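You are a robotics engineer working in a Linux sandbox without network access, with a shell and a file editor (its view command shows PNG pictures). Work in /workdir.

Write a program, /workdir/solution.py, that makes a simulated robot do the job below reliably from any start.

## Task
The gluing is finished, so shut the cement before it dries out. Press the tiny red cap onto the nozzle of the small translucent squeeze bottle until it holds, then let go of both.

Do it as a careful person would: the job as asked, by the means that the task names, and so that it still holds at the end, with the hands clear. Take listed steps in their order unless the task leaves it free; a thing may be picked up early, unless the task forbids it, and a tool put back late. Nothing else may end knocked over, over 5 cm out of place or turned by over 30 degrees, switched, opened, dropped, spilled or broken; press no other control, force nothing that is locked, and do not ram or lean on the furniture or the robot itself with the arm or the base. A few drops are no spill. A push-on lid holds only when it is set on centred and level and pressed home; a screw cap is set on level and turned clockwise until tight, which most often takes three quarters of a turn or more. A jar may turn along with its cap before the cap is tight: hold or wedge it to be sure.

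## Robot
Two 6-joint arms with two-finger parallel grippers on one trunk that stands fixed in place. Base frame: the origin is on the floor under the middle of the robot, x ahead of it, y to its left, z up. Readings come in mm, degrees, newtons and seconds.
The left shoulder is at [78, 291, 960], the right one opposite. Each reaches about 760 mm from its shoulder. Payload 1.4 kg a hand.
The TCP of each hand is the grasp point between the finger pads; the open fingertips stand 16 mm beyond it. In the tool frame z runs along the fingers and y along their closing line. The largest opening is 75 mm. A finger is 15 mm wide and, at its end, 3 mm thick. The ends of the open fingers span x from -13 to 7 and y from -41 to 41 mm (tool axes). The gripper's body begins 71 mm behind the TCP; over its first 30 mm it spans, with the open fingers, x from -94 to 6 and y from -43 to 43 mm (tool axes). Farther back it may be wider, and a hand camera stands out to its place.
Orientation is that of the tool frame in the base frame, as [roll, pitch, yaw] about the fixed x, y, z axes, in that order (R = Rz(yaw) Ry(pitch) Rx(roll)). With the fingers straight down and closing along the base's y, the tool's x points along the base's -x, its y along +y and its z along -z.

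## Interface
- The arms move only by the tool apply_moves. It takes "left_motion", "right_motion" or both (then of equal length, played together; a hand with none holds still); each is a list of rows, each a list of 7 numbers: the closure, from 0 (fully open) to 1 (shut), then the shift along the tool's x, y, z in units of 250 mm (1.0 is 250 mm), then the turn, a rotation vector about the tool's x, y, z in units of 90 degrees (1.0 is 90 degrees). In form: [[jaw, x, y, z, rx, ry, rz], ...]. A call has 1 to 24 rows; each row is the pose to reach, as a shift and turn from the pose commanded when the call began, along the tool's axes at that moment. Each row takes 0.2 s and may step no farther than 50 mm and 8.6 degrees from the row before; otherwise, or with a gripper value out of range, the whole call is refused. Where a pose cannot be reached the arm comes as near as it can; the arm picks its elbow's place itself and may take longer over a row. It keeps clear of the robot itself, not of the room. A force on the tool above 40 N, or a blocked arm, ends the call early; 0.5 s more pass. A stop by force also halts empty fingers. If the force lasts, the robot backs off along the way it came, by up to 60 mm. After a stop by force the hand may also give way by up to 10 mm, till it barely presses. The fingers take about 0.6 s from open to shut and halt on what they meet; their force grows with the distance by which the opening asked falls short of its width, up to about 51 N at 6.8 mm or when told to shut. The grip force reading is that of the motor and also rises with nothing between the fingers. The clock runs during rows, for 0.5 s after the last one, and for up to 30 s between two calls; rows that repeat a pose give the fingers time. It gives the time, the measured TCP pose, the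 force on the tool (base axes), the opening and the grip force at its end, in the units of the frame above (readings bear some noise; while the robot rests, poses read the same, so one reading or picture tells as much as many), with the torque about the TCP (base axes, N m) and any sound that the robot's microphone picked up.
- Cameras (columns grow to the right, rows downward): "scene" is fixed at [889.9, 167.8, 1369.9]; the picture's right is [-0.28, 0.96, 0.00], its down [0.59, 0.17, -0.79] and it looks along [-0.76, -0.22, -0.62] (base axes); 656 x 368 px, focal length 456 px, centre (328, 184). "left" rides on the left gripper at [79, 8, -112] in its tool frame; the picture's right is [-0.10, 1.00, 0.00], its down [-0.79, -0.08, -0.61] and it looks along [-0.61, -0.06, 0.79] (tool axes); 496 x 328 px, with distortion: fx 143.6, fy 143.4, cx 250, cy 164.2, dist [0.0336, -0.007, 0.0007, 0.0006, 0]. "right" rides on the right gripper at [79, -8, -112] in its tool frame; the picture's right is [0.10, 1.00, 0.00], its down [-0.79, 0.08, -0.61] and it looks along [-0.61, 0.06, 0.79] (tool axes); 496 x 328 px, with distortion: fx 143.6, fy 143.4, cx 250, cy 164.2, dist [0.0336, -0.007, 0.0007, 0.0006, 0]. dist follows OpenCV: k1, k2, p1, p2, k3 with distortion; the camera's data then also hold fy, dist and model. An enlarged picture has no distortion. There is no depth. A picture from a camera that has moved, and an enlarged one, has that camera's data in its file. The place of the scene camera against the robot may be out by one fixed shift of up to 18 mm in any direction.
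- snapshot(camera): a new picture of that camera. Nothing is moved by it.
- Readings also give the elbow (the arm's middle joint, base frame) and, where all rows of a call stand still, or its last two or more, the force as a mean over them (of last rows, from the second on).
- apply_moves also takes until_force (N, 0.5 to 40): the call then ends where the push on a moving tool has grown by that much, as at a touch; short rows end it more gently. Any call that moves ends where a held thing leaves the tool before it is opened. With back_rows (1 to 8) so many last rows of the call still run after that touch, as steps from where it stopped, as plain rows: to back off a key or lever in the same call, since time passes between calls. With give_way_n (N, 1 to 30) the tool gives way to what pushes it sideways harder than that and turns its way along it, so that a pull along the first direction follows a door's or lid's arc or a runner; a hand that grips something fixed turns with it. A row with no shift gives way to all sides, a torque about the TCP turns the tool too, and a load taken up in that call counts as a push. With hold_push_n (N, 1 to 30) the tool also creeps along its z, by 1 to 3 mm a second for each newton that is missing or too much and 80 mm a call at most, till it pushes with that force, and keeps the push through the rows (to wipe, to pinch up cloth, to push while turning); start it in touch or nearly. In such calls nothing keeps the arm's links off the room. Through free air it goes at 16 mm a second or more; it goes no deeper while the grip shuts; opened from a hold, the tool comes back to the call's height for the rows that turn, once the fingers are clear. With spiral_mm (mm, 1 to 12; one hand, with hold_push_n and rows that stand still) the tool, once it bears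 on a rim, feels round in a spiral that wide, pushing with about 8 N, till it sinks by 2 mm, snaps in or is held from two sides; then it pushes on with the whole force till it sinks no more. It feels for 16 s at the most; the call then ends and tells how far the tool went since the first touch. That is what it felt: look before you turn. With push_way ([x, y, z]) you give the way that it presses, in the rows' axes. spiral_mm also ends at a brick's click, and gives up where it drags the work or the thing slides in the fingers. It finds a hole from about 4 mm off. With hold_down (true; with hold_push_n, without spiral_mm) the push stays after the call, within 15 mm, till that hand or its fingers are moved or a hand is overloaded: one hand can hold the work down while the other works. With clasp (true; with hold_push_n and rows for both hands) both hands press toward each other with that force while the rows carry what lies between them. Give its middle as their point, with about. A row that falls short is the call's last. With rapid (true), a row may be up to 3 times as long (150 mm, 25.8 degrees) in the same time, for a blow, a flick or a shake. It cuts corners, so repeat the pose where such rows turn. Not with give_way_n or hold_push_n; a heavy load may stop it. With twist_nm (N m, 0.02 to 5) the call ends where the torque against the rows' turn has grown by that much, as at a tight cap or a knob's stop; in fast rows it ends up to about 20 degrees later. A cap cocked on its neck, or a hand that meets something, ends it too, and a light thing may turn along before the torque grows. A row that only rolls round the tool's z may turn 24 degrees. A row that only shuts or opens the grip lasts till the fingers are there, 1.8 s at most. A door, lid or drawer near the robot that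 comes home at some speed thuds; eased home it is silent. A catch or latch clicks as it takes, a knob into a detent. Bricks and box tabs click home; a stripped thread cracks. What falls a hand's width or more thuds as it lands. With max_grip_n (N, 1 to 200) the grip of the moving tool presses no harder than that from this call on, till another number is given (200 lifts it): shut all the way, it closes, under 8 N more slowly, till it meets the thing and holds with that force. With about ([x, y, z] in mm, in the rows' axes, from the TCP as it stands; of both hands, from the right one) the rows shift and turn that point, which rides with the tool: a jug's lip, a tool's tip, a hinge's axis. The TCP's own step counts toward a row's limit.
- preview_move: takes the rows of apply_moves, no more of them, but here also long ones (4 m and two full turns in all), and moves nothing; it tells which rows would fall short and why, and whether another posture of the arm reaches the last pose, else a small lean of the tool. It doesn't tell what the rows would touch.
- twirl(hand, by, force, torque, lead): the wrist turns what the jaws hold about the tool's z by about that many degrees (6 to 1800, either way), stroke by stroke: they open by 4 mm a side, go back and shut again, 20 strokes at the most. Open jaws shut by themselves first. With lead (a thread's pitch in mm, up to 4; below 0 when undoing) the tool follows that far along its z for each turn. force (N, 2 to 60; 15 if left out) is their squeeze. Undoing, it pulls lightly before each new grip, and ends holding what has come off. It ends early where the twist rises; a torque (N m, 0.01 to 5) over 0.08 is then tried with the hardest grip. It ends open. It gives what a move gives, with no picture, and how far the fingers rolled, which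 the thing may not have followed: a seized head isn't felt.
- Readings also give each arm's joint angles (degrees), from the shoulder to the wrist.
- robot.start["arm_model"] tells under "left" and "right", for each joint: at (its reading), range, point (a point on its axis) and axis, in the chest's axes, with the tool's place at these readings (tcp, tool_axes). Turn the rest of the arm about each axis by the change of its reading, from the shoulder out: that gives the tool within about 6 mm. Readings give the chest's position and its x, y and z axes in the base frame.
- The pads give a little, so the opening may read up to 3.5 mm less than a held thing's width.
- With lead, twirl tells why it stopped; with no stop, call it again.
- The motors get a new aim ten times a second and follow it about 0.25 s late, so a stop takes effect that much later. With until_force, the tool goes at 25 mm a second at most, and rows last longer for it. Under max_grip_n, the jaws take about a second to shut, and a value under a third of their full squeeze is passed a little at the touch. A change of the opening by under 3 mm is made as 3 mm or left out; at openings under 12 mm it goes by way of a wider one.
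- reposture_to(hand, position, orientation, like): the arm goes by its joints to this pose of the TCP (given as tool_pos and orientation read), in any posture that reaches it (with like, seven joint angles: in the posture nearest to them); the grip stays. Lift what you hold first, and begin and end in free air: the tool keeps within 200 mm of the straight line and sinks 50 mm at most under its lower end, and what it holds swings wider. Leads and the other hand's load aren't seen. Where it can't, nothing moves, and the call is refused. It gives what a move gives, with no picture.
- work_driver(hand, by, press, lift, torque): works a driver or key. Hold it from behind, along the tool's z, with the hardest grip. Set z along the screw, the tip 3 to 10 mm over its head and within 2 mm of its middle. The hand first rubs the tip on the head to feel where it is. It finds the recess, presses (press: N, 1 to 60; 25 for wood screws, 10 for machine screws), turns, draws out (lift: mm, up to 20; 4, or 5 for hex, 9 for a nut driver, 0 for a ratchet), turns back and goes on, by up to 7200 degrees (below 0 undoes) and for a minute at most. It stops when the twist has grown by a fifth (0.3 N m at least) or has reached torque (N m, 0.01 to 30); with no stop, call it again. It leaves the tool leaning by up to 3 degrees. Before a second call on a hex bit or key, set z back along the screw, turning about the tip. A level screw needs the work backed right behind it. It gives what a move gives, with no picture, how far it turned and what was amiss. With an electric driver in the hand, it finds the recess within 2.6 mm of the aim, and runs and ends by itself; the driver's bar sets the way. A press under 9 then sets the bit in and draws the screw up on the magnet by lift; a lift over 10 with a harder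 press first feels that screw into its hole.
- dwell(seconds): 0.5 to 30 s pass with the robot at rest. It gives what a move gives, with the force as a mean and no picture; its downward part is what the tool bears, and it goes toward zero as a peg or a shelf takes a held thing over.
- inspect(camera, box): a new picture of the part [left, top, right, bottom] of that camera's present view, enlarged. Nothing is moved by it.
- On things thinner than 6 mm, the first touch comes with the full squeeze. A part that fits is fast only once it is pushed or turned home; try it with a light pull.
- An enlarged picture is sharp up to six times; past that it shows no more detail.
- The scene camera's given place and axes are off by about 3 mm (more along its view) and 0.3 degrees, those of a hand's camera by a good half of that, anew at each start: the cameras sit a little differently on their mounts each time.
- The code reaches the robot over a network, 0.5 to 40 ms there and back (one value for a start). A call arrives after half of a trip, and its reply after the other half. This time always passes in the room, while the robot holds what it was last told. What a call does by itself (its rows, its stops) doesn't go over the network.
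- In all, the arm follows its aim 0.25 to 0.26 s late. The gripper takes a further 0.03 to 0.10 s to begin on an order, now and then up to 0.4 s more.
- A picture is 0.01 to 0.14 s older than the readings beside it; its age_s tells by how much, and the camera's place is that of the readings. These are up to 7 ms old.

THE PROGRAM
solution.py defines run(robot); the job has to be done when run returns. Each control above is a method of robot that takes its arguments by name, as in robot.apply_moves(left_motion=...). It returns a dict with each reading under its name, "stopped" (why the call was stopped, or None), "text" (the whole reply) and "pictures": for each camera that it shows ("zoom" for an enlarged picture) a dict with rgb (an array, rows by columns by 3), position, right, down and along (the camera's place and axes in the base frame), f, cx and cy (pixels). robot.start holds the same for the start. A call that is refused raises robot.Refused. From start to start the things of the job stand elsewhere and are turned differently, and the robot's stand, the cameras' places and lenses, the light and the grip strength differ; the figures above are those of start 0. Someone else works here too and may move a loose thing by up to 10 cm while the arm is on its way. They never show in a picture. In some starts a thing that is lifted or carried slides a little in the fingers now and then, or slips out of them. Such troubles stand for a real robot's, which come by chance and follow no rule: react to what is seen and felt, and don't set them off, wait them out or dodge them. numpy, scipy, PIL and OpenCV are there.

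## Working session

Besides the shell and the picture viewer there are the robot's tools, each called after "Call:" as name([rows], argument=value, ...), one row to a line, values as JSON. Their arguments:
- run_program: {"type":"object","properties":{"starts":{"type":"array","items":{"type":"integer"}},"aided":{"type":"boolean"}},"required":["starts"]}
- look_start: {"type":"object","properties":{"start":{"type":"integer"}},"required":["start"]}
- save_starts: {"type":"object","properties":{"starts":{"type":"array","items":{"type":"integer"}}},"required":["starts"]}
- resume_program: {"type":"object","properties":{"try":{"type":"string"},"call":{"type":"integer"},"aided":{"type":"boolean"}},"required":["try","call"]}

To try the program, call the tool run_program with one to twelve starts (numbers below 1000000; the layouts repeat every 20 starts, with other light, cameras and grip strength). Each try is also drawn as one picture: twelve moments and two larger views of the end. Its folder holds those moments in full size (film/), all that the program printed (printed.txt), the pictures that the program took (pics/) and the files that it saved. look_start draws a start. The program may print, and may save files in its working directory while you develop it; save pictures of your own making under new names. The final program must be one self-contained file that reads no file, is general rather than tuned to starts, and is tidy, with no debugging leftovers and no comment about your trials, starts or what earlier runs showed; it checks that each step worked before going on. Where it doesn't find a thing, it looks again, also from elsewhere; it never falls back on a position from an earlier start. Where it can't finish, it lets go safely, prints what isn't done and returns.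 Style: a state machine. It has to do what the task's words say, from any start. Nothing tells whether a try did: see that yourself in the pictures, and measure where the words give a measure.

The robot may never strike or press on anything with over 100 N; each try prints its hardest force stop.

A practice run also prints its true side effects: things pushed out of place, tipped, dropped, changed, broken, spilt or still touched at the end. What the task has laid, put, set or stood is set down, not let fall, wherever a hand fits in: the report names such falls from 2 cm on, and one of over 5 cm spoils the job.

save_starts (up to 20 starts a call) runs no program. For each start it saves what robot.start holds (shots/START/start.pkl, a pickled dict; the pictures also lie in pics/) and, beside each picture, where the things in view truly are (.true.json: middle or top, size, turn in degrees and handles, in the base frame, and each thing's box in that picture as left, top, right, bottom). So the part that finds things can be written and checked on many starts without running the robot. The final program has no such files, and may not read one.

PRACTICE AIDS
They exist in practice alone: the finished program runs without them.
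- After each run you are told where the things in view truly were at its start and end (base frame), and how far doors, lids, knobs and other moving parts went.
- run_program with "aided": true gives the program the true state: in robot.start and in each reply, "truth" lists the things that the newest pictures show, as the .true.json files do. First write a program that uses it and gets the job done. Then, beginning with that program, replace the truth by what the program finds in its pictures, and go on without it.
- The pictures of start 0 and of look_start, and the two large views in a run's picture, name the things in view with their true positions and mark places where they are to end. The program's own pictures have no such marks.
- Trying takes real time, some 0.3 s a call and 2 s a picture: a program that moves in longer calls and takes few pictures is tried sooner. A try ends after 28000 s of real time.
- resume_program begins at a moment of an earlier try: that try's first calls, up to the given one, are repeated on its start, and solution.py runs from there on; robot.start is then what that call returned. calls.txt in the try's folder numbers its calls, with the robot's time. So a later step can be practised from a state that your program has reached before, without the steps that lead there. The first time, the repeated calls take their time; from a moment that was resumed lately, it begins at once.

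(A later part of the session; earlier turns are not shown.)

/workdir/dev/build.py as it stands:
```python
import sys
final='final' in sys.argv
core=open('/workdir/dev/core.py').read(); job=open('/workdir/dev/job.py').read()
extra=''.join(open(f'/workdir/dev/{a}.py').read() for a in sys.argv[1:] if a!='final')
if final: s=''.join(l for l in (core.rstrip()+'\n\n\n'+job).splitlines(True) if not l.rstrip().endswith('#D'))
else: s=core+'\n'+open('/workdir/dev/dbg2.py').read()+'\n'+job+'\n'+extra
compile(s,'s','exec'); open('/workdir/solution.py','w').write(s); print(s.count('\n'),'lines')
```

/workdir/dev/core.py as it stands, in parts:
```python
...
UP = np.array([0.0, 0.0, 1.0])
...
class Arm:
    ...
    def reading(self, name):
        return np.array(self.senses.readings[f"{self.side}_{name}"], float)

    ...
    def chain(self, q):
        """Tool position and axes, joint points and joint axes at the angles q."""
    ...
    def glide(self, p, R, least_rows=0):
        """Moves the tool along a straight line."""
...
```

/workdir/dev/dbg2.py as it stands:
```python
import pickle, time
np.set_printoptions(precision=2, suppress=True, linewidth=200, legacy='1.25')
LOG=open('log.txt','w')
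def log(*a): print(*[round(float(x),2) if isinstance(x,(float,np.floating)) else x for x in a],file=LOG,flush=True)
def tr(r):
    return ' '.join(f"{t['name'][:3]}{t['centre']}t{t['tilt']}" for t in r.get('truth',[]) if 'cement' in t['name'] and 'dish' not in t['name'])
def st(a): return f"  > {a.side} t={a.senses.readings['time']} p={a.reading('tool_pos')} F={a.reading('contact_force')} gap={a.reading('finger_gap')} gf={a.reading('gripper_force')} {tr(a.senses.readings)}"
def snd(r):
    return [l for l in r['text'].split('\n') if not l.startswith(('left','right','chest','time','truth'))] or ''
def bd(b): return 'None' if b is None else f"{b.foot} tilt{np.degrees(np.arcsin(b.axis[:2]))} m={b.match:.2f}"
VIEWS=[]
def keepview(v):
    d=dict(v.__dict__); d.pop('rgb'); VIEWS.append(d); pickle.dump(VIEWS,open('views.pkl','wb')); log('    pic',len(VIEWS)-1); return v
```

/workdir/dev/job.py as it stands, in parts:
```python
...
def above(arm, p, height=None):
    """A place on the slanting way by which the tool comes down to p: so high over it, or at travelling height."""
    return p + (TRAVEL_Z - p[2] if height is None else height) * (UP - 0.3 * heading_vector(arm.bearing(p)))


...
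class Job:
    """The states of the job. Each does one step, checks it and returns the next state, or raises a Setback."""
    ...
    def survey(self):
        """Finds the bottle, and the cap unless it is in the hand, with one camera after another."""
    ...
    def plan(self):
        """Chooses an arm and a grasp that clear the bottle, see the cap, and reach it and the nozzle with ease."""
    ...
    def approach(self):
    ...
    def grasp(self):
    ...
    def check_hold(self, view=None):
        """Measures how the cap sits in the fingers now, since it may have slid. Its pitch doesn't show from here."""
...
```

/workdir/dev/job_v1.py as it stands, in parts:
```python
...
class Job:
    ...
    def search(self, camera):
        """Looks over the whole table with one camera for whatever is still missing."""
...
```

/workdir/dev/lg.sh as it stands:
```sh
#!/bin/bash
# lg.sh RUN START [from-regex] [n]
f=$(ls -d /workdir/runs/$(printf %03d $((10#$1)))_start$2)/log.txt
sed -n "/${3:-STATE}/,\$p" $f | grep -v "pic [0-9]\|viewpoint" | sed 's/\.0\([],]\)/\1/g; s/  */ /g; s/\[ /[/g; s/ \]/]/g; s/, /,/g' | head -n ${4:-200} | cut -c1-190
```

Call:
run_program(starts=[148,136,168,188,169,163,135,155], aided=true)

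```text
start 148: the program ran to its end; ended at 94 s after 64 calls; force stops 0; side effects: none; picture: runs/039_start148/film.png
truly, at the start (base frame, mm): squeeze bottle of plastic cement middle [639.0, 30.0, 791.0], turned 175.0 degrees; square yellow-rimmed tray middle [540.0, 346.0, 760.0], turned -42.0 degrees
truly, at the end (base frame, mm): squeeze bottle of plastic cement middle [639.0, 30.0, 791.0], turned 175.0 degrees; square yellow-rimmed tray middle [540.0, 346.0, 760.0], turned -42.0 degrees
truly, parts that move: thumb key of the lighter slides from 0 (shut) to 5 (open) mm: -0 at the start, -0 to -0 on the way, -0 at the end
The cap is pressed onto the bottle.

start 136: the program ran to its end; ended at 90 s after 61 calls; force stops 0; side effects: none; picture: runs/039_start136/film.png
truly, at the start (base frame, mm): squeeze bottle of plastic cement middle [523.0, -14.0, 791.0], turned 145.0 degrees; square yellow-rimmed tray middle [433.0, 310.0, 760.0], turned -42.0 degrees; red cap of the cement bottle middle [537.0, -85.0, 756.0], turned -45.0 degrees
truly, at the end (base frame, mm): squeeze bottle of plastic cement middle [524.0, -14.0, 791.0], turned 145.0 degrees; square yellow-rimmed tray middle [433.0, 310.0, 760.0], turned -42.0 degrees; red cap of the cement bottle middle [524.0, -14.0, 834.0], turned -45.0 degrees; sponge middle [304.0, 658.0, 769.0]; mobile phone middle [577.0, 464.0, 754.0], turned 23.0 degrees
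The cap is pressed onto the bottle.

start 168: the program ran to its end; ended at 88 s after 60 calls; force stops 0; side effects: none; picture: runs/039_start168/film.png
truly, at the start (base frame, mm): squeeze bottle of plastic cement middle [639.0, 30.0, 791.0], turned 175.0 degrees; square yellow-rimmed tray middle [539.0, 346.0, 760.0], turned -42.0 degrees
truly, at the end (base frame, mm): squeeze bottle of plastic cement middle [639.0, 29.0, 791.0], turned 175.0 degrees; square yellow-rimmed tray middle [539.0, 346.0, 760.0], turned -42.0 degrees
truly, parts that move: thumb key of the lighter slides from 0 (shut) to 5 (open) mm: -0 at the start, -0 to -0 on the way, -0 at the end
The cap is pressed onto the bottle.

start 188: the program ran to its end; ended at 85 s after 57 calls; force stops 0; side effects: none; picture: runs/039_start188/film.png
truly, at the start (base frame, mm): squeeze bottle of plastic cement middle [639.0, 30.0, 791.0], turned 175.0 degrees; square yellow-rimmed tray middle [539.0, 346.0, 760.0], turned -42.0 degrees; red cap of the cement bottle middle [643.0, -49.0, 756.0], turned -45.0 degrees
truly, at the end (base frame, mm): squeeze bottle of plastic cement middle [641.0, 31.0, 791.0], turned 175.0 degrees; square yellow-rimmed tray middle [539.0, 346.0, 760.0], turned -42.0 degrees
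truly, parts that move: thumb key of the lighter slides from 0 (shut) to 5 (open) mm: -0 at the start, -0 to -0 on the way, -0 at the end
The cap is pressed onto the bottle.

start 169: the program ran to its end; ended at 59 s after 46 calls; force stops 0; side effects: glue cap tipped; picture: runs/039_start169/film.png
truly, at the start (base frame, mm): squeeze bottle of plastic cement middle [613.0, 101.0, 791.0], turned 117.0 degrees; square yellow-rimmed tray middle [504.0, 310.0, 760.0], turned -42.0 degrees; red cap of the cement bottle middle [608.0, -85.0, 756.0], turned -45.0 degrees
truly, at the end (base frame, mm): squeeze bottle of plastic cement middle [613.0, 101.0, 791.0], turned 117.0 degrees; square yellow-rimmed tray middle [504.0, 310.0, 760.0], turned -42.0 degrees; sponge middle [375.0, 658.0, 769.0]
Setback in carry: the left arm stopped short.
No grasp is left that would bring the cap to the nozzle.
Not done: the cap isn't pressed onto the bottle.

start 163: the program ran to its end; ended at 110 s after 76 calls; force stops 0; side effects: none; picture: runs/039_start163/film.png
truly, at the start (base frame, mm): squeeze bottle of plastic cement middle [556.0, 19.0, 791.0], turned 150.0 degrees; square yellow-rimmed tray middle [504.0, 381.0, 760.0], turned -42.0 degrees; red cap of the cement bottle middle [608.0, -14.0, 756.0], turned -45.0 degrees
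truly, at the end (base frame, mm): squeeze bottle of plastic cement middle [557.0, 19.0, 791.0], turned 151.0 degrees; square yellow-rimmed tray middle [504.0, 381.0, 760.0], turned -42.0 degrees; red cap of the cement bottle middle [557.0, 19.0, 834.0], turned -103.0 degrees
The cap is pressed onto the bottle.

start 135: the program ran to its end; ended at 91 s after 59 calls; force stops 0; side effects: none; picture: runs/039_start135/film.png
truly, at the start (base frame, mm): squeeze bottle of plastic cement middle [530.0, -102.0, 791.0], turned 80.0 degrees; red cap of the cement bottle middle [608.0, -85.0, 756.0], turned -45.0 degrees; square yellow-rimmed tray middle [504.0, 310.0, 760.0], turned -42.0 degrees
truly, at the end (base frame, mm): squeeze bottle of plastic cement middle [531.0, -101.0, 791.0], turned 80.0 degrees; square yellow-rimmed tray middle [504.0, 310.0, 760.0], turned -42.0 degrees; red cap of the cement bottle middle [531.0, -101.0, 834.0], turned -53.0 degrees; sponge middle [375.0, 658.0, 769.0]
The cap is pressed onto the bottle.

start 155: the program ran to its end; ended at 88 s after 56 calls; force stops 0; side effects: none; picture: runs/039_start155/film.png
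truly, at the start (base frame, mm): squeeze bottle of plastic cement middle [530.0, -102.0, 791.0], turned 80.0 degrees; red cap of the cement bottle middle [608.0, -85.0, 756.0], turned -45.0 degrees; square yellow-rimmed tray middle [504.0, 311.0, 760.0], turned -42.0 degrees
truly, at the end (base frame, mm): squeeze bottle of plastic cement middle [532.0, -101.0, 791.0], turned 81.0 degrees; square yellow-rimmed tray middle [504.0, 311.0, 760.0], turned -42.0 degrees; red cap of the cement bottle middle [532.0, -101.0, 834.0], turned -54.0 degrees; sponge middle [375.0, 658.0, 769.0]
The cap is pressed onto the bottle.
```

```bash
cd /workdir && dev/lg.sh 39 169 "^grasp" 40 | tail -n +4 | grep -v "bore\|bottle s" | cut -c1-175; grep -h "left the tool" runs/*/log.txt | grep -o "stopped in row.*" | cut -c1-200 | sort | uniq -c; grep -l "left the tool" runs/*/log.txt runs/*/printed.txt; ls -d runs/*start{9,29,49,69,89,109,129,149,169,189,209} 2>/dev/null | tr '\n' ' '
```

```text
 cap left [605.07 -91.71 763.03] tilt[-3.05 6.82] m=0.99
grasp [0.01 0.42 -0.42] [-0.83 0.88 -4.99]
 > left t=26.4 p=[597.7 -86.4 779.2] F=[-0.5 1.1 1.1] gap=7.4 gf=25.5 squ[613,101,791]t0 red[608,-85,757]t3 
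 > left t=27.8 p=[593.4 -83.2 790.2] F=[1.1 0.7 -3.1] gap=7.4 gf=25.1 squ[613,101,791]t0 red[603,-82,767]t3 
hold [6.86 0.15 16.21] [-2.07 -0.2 -1.48] 3.52 [599.67 -88.54 774.65] tilt[-3.96 3.13] m=0.66
STATE carry
pose 0.0 lean 45.75
 > left t=30.4 p=[595.8 -85.1 873.9] F=[-3.8 2.6 -0.5] gap=0.0 gf=40.9 squ[613,101,791]t0 red[737,-65,754]t96 ['heard: thud','stopped in row 8 (left hand): the held thing left
still > left t=31.1 p=[596. -84.9 873.8] F=[1. -0.2 0.5] gap=0.0 gf=40.7 squ[613,101,791]t0 red[737,-65,754]t96
SETBACK the left arm stopped short 
STATE recover
STATE release
 > left t=32.3 p=[596. -84.8 874.] F=[-0.6 0.4 0.4] gap=22.0 gf=0.0 squ[613,101,791]t0 red[737,-65,754]t96 
 > left t=33.4 p=[595.4 -84.5 878.2] F=[-3.6 1.7 -1.2] gap=22.0 gf=0.0 squ[613,101,791]t0 red[737,-65,754]t96 
STATE verify
STATE survey
 > left t=34.5 p=[595.1 -84.8 885.] F=[-2.9 2.6 -1.2] gap=22.0 gf=0.1 squ[613,101,791]t0 red[737,-65,754]t96 
 > left t=37.8 p=[495.9 155.1 955.2] F=[5.1 -2. 0.3] gap=22.0 gf=0.0 squ[613,101,791]t0 red[737,-65,754]t96 
 > left t=41.2 p=[262.6 298.1 998.2] F=[2.9 -1. 1.2] gap=22.0 gf=0.0 squ[613,101,791]t0 
survey None [617.7 100.89 750.] tilt[0. 0.] m=0.89
 > right t=45.5 p=[424.8 -125.7 911.7] F=[-1.7 -1.3 -0.4] gap=0.0 gf=40.2 squ[613,101,791]t0 
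 bottle right 0.82 [622.24 119.36 777.88] tilt[-3.78 -4.34] m=0.84
survey None [617.7 100.89 750.] tilt[0. 0.] m=0.89
 > right t=48.4 p=[299.1 -69.7 907.8] F=[3.6 2.2 1.1] gap=0.0 gf=39.7 squ[613,101,791]t0 
 bottle right 0.27 [620.31 127.56 774.16] tilt[0.71 -0.76] m=0.52
survey None [617.7 100.89 750.] tilt[0. 0.] m=0.89
 > right t=53.1 p=[455.6 -29. 912.1] F=[-5.7 -3.7 -1.7] gap=0.0 gf=40.3 squ[613,101,791]t0 
 bottle right 0.36 [662.12 112.42 767.69] tilt[-7.38 1.92] m=0.62
 cap right [725.87 -343.57 758.45] tilt[-0.11 82.77] m=0.75
survey [725.87 -343.57 754.7] tilt[-0.11 82.71] m=0.75 [617.7 100.89 750.] tilt[0. 0.] m=0.89
STATE plan
STATE give_up
      1 stopped in row 14 (right hand): the held thing left the tool; the commanded pose is now the measured one'] 
      1 stopped in row 3 (right hand): the held thing left the tool; the commanded pose is now the measured one'] stopped in row 3 (right hand): the held thing left the tool; the commanded pose is now the mea
      1 stopped in row 6 (left hand): the held thing left the tool; the commanded pose is now the measured one'] 
      1 stopped in row 8 (left hand): the held thing left the tool; the commanded pose is now the measured one'] 
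      1 stopped in row 9 (left hand): the held thing left the tool; the commanded pose is now the measured one'] stopped in row 9 (left hand): the held thing left the tool; the commanded pose is now the measu
runs/017_start12/log.txt
runs/027_start9/log.txt
runs/037_start128/log.txt
runs/037_start129/log.txt
runs/039_start169/log.txt
runs/006_start9 runs/014_start9 runs/017_start9 runs/027_start9 runs/030_start9 runs/033_start89 runs/034_start109 runs/035_start209 runs/037_start129 runs/038_start129 runs/038_start149 runs/039_start169 
```

```bash
cd /workdir
cat > dev/x8.py <<'E'
_gp=grasp_point
def run(robot):
    global grasp_point
    job=Job(robot); job.survey(); job.plan()
    dz=1.3 if job.worker.side=='left' else -1.0
    grasp_point=lambda cap,R:_gp(cap,R)+dz*UP
    job.approach(); a=job.worker; n=0
    try:
        job.grasp(); g=a.reading('finger_gap'); h=job.held.foot; p,R=a.chain(a.aim)[:2]
        for n in range(1,9):
            a.glide(above(a,p),R); a.glide(p,R)
        job.check_hold(); print(a.side,'gap',g,a.reading('finger_gap'),h,job.held.foot-h,'kept')
    except Setback as e: print(a.side,'gap',g,h,'lost in cycle',n,e)
E
python3 dev/build.py x8
```

```text
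1266 lines
```

Call:
run_program(starts=[169,9,189,149,120,121,122,124,125,132], aided=true)

```text
start 169: the program ran to its end; ended at 65 s after 39 calls; force stops 0; side effects: glue cap is still touched; picture: runs/040_start169/film.png
truly, at the start (base frame, mm): squeeze bottle of plastic cement middle [613.0, 101.0, 791.0], turned 117.0 degrees; square yellow-rimmed tray middle [504.0, 310.0, 760.0], turned -42.0 degrees; red cap of the cement bottle middle [608.0, -85.0, 756.0], turned -45.0 degrees
truly, at the end (base frame, mm): squeeze bottle of plastic cement middle [613.0, 101.0, 791.0], turned 117.0 degrees; red cap of the cement bottle middle [605.0, -83.0, 784.0], turned -52.0 degrees; clear cement dish middle [797.0, 30.0, 753.0], turned -45.0 degrees; black-headed moulding middle [887.0, -180.0, 754.0], turned -115.0 degrees; square yellow-rimmed tray middle [504.0, 310.0, 760.0], turned -42.0 degrees
left gap 6.4 5.7 [ 9.    0.07 18.08] [ 2.98 -0.12  2.44] kept

start 9: the program ran to its end; ended at 70 s after 39 calls; force stops 0; side effects: glue cap tipped; glue cap on the floor; picture: runs/040_start9/film.png
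truly, at the start (base frame, mm): squeeze bottle of plastic cement middle [613.0, 101.0, 791.0], turned 117.0 degrees; square yellow-rimmed tray middle [504.0, 310.0, 760.0], turned -42.0 degrees; red cap of the cement bottle middle [608.0, -85.0, 756.0], turned -45.0 degrees
truly, at the end (base frame, mm): squeeze bottle of plastic cement middle [613.0, 101.0, 791.0], turned 117.0 degrees; clear cement dish middle [797.0, 30.0, 753.0], turned -45.0 degrees; black-headed moulding middle [887.0, -180.0, 754.0], turned -115.0 degrees; square yellow-rimmed tray middle [504.0, 310.0, 760.0], turned -42.0 degrees
left gap 6.8 [ 8.02  0.01 16.2 ] lost in cycle 8 the left arm stopped short

start 189: the program ran to its end; ended at 78 s after 45 calls; force stops 0; side effects: glue cap is still touched; picture: runs/040_start189/film.png
truly, at the start (base frame, mm): squeeze bottle of plastic cement middle [613.0, 101.0, 791.0], turned 117.0 degrees; square yellow-rimmed tray middle [504.0, 310.0, 760.0], turned -42.0 degrees
truly, at the end (base frame, mm): squeeze bottle of plastic cement middle [613.0, 101.0, 791.0], turned 117.0 degrees; red cap of the cement bottle middle [609.0, -85.0, 792.0], turned -43.0 degrees; plain-headed moulding middle [723.0, 55.0, 754.0], turned -20.0 degrees; clear cement dish middle [797.0, 30.0, 753.0], turned -45.0 degrees; black-headed moulding middle [887.0, -180.0, 754.0], turned -115.0 degrees; square yellow-rimmed tray middle [504.0, 310.0, 760.0], turned -42.0 degrees
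left gap 6.5 6.5 [ 7.66  0.15 17.77] [-0.06 -0.03  0.09] kept

start 149: the program ran to its end; ended at 69 s after 39 calls; force stops 0; side effects: glue cap is still touched; picture: runs/040_start149/film.png
truly, at the start (base frame, mm): squeeze bottle of plastic cement middle [613.0, 101.0, 791.0], turned 117.0 degrees; square yellow-rimmed tray middle [504.0, 310.0, 760.0], turned -42.0 degrees; red cap of the cement bottle middle [608.0, -85.0, 756.0], turned -45.0 degrees
truly, at the end (base frame, mm): squeeze bottle of plastic cement middle [613.0, 101.0, 791.0], turned 117.0 degrees; red cap of the cement bottle middle [608.0, -85.0, 787.0], turned -45.0 degrees; clear cement dish middle [797.0, 30.0, 753.0], turned -45.0 degrees; black-headed moulding middle [887.0, -180.0, 754.0], turned -115.0 degrees; square yellow-rimmed tray middle [504.0, 310.0, 760.0], turned -42.0 degrees
left gap 6.2 6.2 [ 8.66  0.25 17.69] [ 0.01 -0.09  0.2 ] kept

start 120: the program ran to its end; ended at 64 s after 39 calls; force stops 0; side effects: glue cap is still touched; picture: runs/040_start120/film.png
truly, at the start (base frame, mm): squeeze bottle of plastic cement middle [337.0, 43.0, 791.0], turned 175.0 degrees; square yellow-rimmed tray middle [469.0, 346.0, 760.0], turned -42.0 degrees; red cap of the cement bottle middle [573.0, -49.0, 756.0], turned -45.0 degrees
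truly, at the end (base frame, mm): squeeze bottle of plastic cement middle [337.0, 43.0, 791.0], turned 175.0 degrees; red cap of the cement bottle middle [570.0, -52.0, 787.0], turned -45.0 degrees; cone peg middle [694.0, -7.0, 752.0], turned -165.0 degrees; cone peg middle [697.0, 19.0, 752.0], turned -25.0 degrees; cone peg middle [712.0, -13.0, 752.0], turned 15.0 degrees; cone peg middle [716.0, -29.0, 752.0], turned 115.0 degrees; cone peg middle [706.0, 30.0, 752.0], turned 55.0 degrees; cone peg middle [726.0, -8.0, 752.0], turned 70.0 degrees; cone peg middle [739.0, -20.0, 752.0], turned -95.0 degrees; cone peg middle [724.0, 29.0, 752.0], turned -75.0 degrees; plain-headed moulding middle [688.0, 90.0, 754.0], turned -20.0 degrees; clear cement dish middle [762.0, 66.0, 753.0], turned -45.0 degrees; black-headed moulding middle [851.0, -145.0, 754.0], turned -115.0 degrees; square yellow-rimmed tray middle [469.0, 346.0, 760.0], turned -42.0 degrees; gas lighter middle [897.0, 113.0, 755.0], turned 157.0 degrees
right gap 7.3 7.3 [ 5.96 -0.22 16.02] [ 0.07 -0.04 -0.09] kept

start 121: the program ran to its end; ended at 66 s after 39 calls; force stops 0; side effects: glue cap is still touched; picture: runs/040_start121/film.png
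truly, at the start (base frame, mm): squeeze bottle of plastic cement middle [409.0, -22.0, 791.0], turned 127.0 degrees; square yellow-rimmed tray middle [469.0, 346.0, 760.0], turned -42.0 degrees; red cap of the cement bottle middle [573.0, -49.0, 756.0], turned -45.0 degrees
truly, at the end (base frame, mm): squeeze bottle of plastic cement middle [409.0, -22.0, 791.0], turned 127.0 degrees; red cap of the cement bottle middle [570.0, -52.0, 786.0], turned -46.0 degrees; cone peg middle [697.0, 19.0, 752.0], turned -25.0 degrees; cone peg middle [712.0, -13.0, 752.0], turned 15.0 degrees; cone peg middle [716.0, -29.0, 752.0], turned 115.0 degrees; cone peg middle [706.0, 30.0, 752.0], turned 55.0 degrees; cone peg middle [726.0, -8.0, 752.0], turned 70.0 degrees; cone peg middle [739.0, -20.0, 752.0], turned -95.0 degrees; cone peg middle [724.0, 29.0, 752.0], turned -75.0 degrees; plain-headed moulding middle [688.0, 90.0, 754.0], turned -20.0 degrees; clear cement dish middle [762.0, 66.0, 753.0], turned -45.0 degrees; black-headed moulding middle [851.0, -145.0, 754.0], turned -115.0 degrees; square yellow-rimmed tray middle [469.0, 346.0, 760.0], turned -42.0 degrees; gas lighter middle [897.0, 113.0, 755.0], turned 157.0 degrees
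right gap 7.8 7.8 [ 7.16 -0.2  15.09] [-0.01 -0.01  0.05] kept

start 122: the program ran to its end; ended at 71 s after 46 calls; force stops 0; side effects: glue cap is still touched; picture: runs/040_start122/film.png
truly, at the start (base frame, mm): squeeze bottle of plastic cement middle [475.0, 2.0, 791.0], turned -86.0 degrees; red cap of the cement bottle middle [573.0, -49.0, 756.0], turned -45.0 degrees; square yellow-rimmed tray middle [469.0, 346.0, 760.0], turned -42.0 degrees
truly, at the end (base frame, mm): squeeze bottle of plastic cement middle [475.0, 2.0, 791.0], turned -86.0 degrees; red cap of the cement bottle middle [572.0, -51.0, 784.0], turned -49.0 degrees; cone peg middle [694.0, -7.0, 752.0], turned -165.0 degrees; cone peg middle [697.0, 19.0, 752.0], turned -25.0 degrees; cone peg middle [712.0, -13.0, 752.0], turned 15.0 degrees; cone peg middle [707.0, 2.0, 752.0], turned -155.0 degrees; cone peg middle [716.0, -29.0, 752.0], turned 115.0 degrees; cone peg middle [706.0, 30.0, 752.0], turned 55.0 degrees; cone peg middle [722.0, 8.0, 752.0], turned 35.0 degrees; cone peg middle [726.0, -8.0, 752.0], turned 70.0 degrees; cone peg middle [739.0, -20.0, 752.0], turned -95.0 degrees; cone peg middle [724.0, 29.0, 752.0], turned -75.0 degrees; cone peg middle [734.0, 16.0, 752.0], turned 155.0 degrees; plain-headed moulding middle [688.0, 90.0, 754.0], turned -20.0 degrees; clear cement dish middle [762.0, 66.0, 753.0], turned -45.0 degrees; cone peg middle [817.0, 7.0, 752.0], turned 95.0 degrees
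right gap 6.8 6.0 [ 6.45 -0.1  16.61] [ 1.77 -0.18  1.47] kept

start 124: the program ran to its end; ended at 72 s after 47 calls; force stops 0; side effects: glue cap is still touched; picture: runs/040_start124/film.png
truly, at the start (base frame, mm): squeeze bottle of plastic cement middle [342.0, 26.0, 791.0], turned -171.0 degrees; red cap of the cement bottle middle [537.0, -14.0, 756.0], turned -45.0 degrees; square yellow-rimmed tray middle [433.0, 381.0, 760.0], turned -42.0 degrees
truly, at the end (base frame, mm): squeeze bottle of plastic cement middle [342.0, 26.0, 791.0], turned -171.0 degrees; red cap of the cement bottle middle [534.0, -16.0, 787.0], turned -44.0 degrees; cone peg middle [659.0, 29.0, 752.0], turned -165.0 degrees; cone peg middle [676.0, 23.0, 752.0], turned 15.0 degrees; cone peg middle [672.0, 38.0, 752.0], turned -155.0 degrees; cone peg middle [681.0, 6.0, 752.0], turned 115.0 degrees; cone peg middle [671.0, 65.0, 752.0], turned 55.0 degrees; cone peg middle [686.0, 43.0, 752.0], turned 35.0 degrees; cone peg middle [691.0, 27.0, 752.0], turned 70.0 degrees; cone peg middle [704.0, 16.0, 752.0], turned -95.0 degrees; plain-headed moulding middle [653.0, 126.0, 754.0], turned -20.0 degrees; clear cement dish middle [726.0, 101.0, 753.0], turned -45.0 degrees; black-headed moulding middle [809.0, -50.0, 754.0], turned 105.0 degrees; black-headed moulding middle [805.0, -90.0, 754.0], turned -165.0 degrees; black-headed moulding middle [816.0, -109.0, 754.0], turned -115.0 degrees; square yellow-rimmed tray middle [433.0, 381.0, 760.0], turned -42.0 degrees
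right gap 7.4 7.4 [ 5.79 -0.16 15.44] [ 0.12  0.01 -0.1 ] kept

start 125: the program ran to its end; ended at 62 s after 41 calls; force stops 0; side effects: glue cap is still touched; picture: runs/040_start125/film.png
truly, at the start (base frame, mm): squeeze bottle of plastic cement middle [368.0, 53.0, 791.0], turned -22.0 degrees; square yellow-rimmed tray middle [469.0, 275.0, 760.0], turned -42.0 degrees
truly, at the end (base frame, mm): squeeze bottle of plastic cement middle [368.0, 53.0, 791.0], turned -22.0 degrees; red cap of the cement bottle middle [569.0, -121.0, 786.0], turned -46.0 degrees; cone peg middle [694.0, -77.0, 752.0], turned -165.0 degrees; cone peg middle [707.0, -68.0, 752.0], turned -155.0 degrees; cone peg middle [716.0, -100.0, 752.0], turned 115.0 degrees; cone peg middle [722.0, -63.0, 752.0], turned 35.0 degrees; cone peg middle [739.0, -90.0, 752.0], turned -95.0 degrees; cone peg middle [734.0, -55.0, 752.0], turned 155.0 degrees; plain-headed moulding middle [688.0, 20.0, 754.0], turned -20.0 degrees; clear cement dish middle [762.0, -5.0, 753.0], turned -45.0 degrees; black-headed moulding middle [838.0, -176.0, 754.0], turned 155.0 degrees; black-headed moulding middle [851.0, -215.0, 754.0], turned -115.0 degrees; crumpled tape scrap middle [828.0, 31.0, 753.0], turned -80.0 degrees; square yellow-rimmed tray middle [469.0, 275.0, 760.0], turned -42.0 degrees; crumpled tape scrap middle [848.0, 37.0, 753.0], turned 5.0 degrees; black-headed moulding middle [894.0, -88.0, 754.0], turned 105.0 degrees
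right gap 7.0 7.0 [ 7.56 -0.46 16.  ] [0.06 0.03 0.03] kept

start 132: the program ran to its end; ended at 50 s after 33 calls; force stops 0; side effects: glue cap tipped; glue cap on the floor; picture: runs/040_start132/film.png
truly, at the start (base frame, mm): squeeze bottle of plastic cement middle [466.0, 8.0, 791.0], turned 62.0 degrees; red cap of the cement bottle middle [573.0, -120.0, 756.0], turned -45.0 degrees; square yellow-rimmed tray middle [469.0, 275.0, 760.0], turned -42.0 degrees
truly, at the end (base frame, mm): squeeze bottle of plastic cement middle [466.0, 8.0, 791.0], turned 62.0 degrees; cone peg middle [694.0, -77.0, 752.0], turned -165.0 degrees; plain-headed moulding middle [688.0, 20.0, 754.0], turned -20.0 degrees; clear cement dish middle [762.0, -5.0, 753.0], turned -45.0 degrees; square yellow-rimmed tray middle [469.0, 275.0, 760.0], turned -42.0 degrees; sponge middle [339.0, 622.0, 769.0]; mobile phone middle [612.0, 429.0, 754.0], turned 23.0 degrees
right gap 7.3 [ 7.87 -0.14 14.13] lost in cycle 4 the right arm stopped short
```

```bash
cd /workdir
for s in 169 122 9 132; do echo "== $s"; sed -n '/^hold/,$p' runs/040_start$s/log.txt | grep "^  >" | sed 's/.*p=\[\(.*\)\] F=.*gap=\([0-9.]*\) gf=\([0-9.]*\).*squ[^]]*\]t[0-9]* \(red[^]]*\]t[0-9]*\)\?\(.*\)/\2 \4 \5/; s/\.0//g' | cut -c1-75 | tr '\n' '|'; echo; done; grep -B3 "left the tool" runs/027_start9/log.txt runs/017_start12/log.txt | cut -c1-220 | cut -d- -f2-
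```

```text
== 169
6.4 red[588, -72, 857]t2   |6.4 red[605, -84, 788]t2   |6.4 red[587, -71, 856]t2   |6 red[608, -85, 790]t1   |6 red[587, -71, 853]t2   |6 red[606, -84, 787]t2   |6 red[588, -71, 854]t2   |6 red[606, -84, 787]t2   |6.2 red[588, -71, 854]t2   |6.2 red[606, -84, 786]t2   |6.2 red[587, -71, 854]t2   |6.2 red[605, -83, 786]t2   |5.9 red[587, -71, 852]t3   |5.9 red[606, -83, 786]t2   |5.7 red[588, -71, 852]t2   |5.7 red[605, -83, 784]t2   |
== 122
6.8 red[546, -63, 870]t3   |6.8 red[572, -51, 786]t2   |6.8 red[549, -62, 872]t2   |6.8 red[571, -51, 786]t2   |6.8 red[548, -62, 871]t2   |6.8 red[572, -51, 786]t2   |6.8 red[547, -63, 871]t2   |6.8 red[571, -51, 786]t2   |6.8 red[549, -62, 873]t2   |6.2 red[571, -51, 783]t4   |6 red[548, -62, 867]t3   |6 red[571, -51, 783]t4   |6 red[547, -63, 866]t3   |6 red[571, -51, 783]t4   |6 red[548, -63, 867]t3   |6 red[572, -51, 784]t4   |
== 9
6.8 red[589, -71, 857]t2   |6.8 red[607, -83, 788]t2   |6.7 red[587, -70, 858]t1   |6.7 red[606, -83, 788]t1   |6.7 red[588, -71, 857]t1   |6.7 red[607, -84, 788]t1   |6.7 red[588, -71, 857]t1   |6.7 red[606, -83, 788]t1   |6.7 red[588, -70, 858]t1   |6.7 red[606, -83, 786]t1   |6.7 red[588, -70, 857]t1   |6.7 red[607, -84, 787]t1   |6.7 red[589, -71, 857]t1   |6.7 red[605, -83, 787]t1   |6.7 red[588, -71, 858]t1   |0  ['heard: thud, thud', 'stopped in row 8 (left hand): the held thing left|
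== 132
7.3 red[541, -131, 874]t3   |7.3 red[569, -121, 787]t3   |7.3 red[542, -131, 874]t3   |6.9 red[567, -122, 784]t2   |6.9 red[543, -131, 875]t2   |6.9 red[566, -122, 785]t2   |6.9 red[542, -131, 874]t2   |0  ['heard: thud, thud, thud, thud', 'stopped in row 7 (right hand): the he|
STATE carry
  > left t=33.2 p=[597.2 -83.9 875.5] F=[-1.   0.1 -2.4] gap=7.4 gf=22.8 squ[613.0, 101.0, 791.0]t0 red[605.0, -83.0, 852.0]t3  
pose tilt 0 lean 46.79
0.5 -1.1] gap=0.0 gf=39.1 squ[613.0, 101.0, 791.0]t0 red[530.0, 99.0, 754.0]t96 ['heard: thud', 'stopped in row 9 (left hand): the held thing left th
-
    pic 11
   bottle right 1.0 [460.72   9.81 746.51] tilt[ 3.9  -0.97] m=0.89 0.57 [ 0.1  -0.97]
capping pose extra 0 34.14
runs/017_start12/log.txt:  > right t=23.7 p=[462.3   4.7 877.5] F=[0.9 0.4 0. ] gap=0.0 gf=40.6 squ[466.0, 8.0, 791.0]t0 ['heard: thud, thud', 'stopped in row 3 (right hand): the held thing left the tool; the commanded p
```

```bash
cd /workdir && wc -l dev/core.py dev/job.py dev/dbg2.py dev/build.py && cat dev/build.py
```

```text
  607 dev/core.py
  630 dev/job.py
   13 dev/dbg2.py
    7 dev/build.py
 1257 total
import sys
final='final' in sys.argv
core=open('/workdir/dev/core.py').read(); job=open('/workdir/dev/job.py').read()
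extra=''.join(open(f'/workdir/dev/{a}.py').read() for a in sys.argv[1:] if a!='final')
if final: s=''.join(l for l in (core.rstrip()+'\n\n\n'+job).splitlines(True) if not l.rstrip().endswith('#D'))
else: s=core+'\n'+open('/workdir/dev/dbg2.py').read()+'\n'+job+'\n'+extra
compile(s,'s','exec'); open('/workdir/solution.py','w').write(s); print(s.count('\n'),'lines')
```

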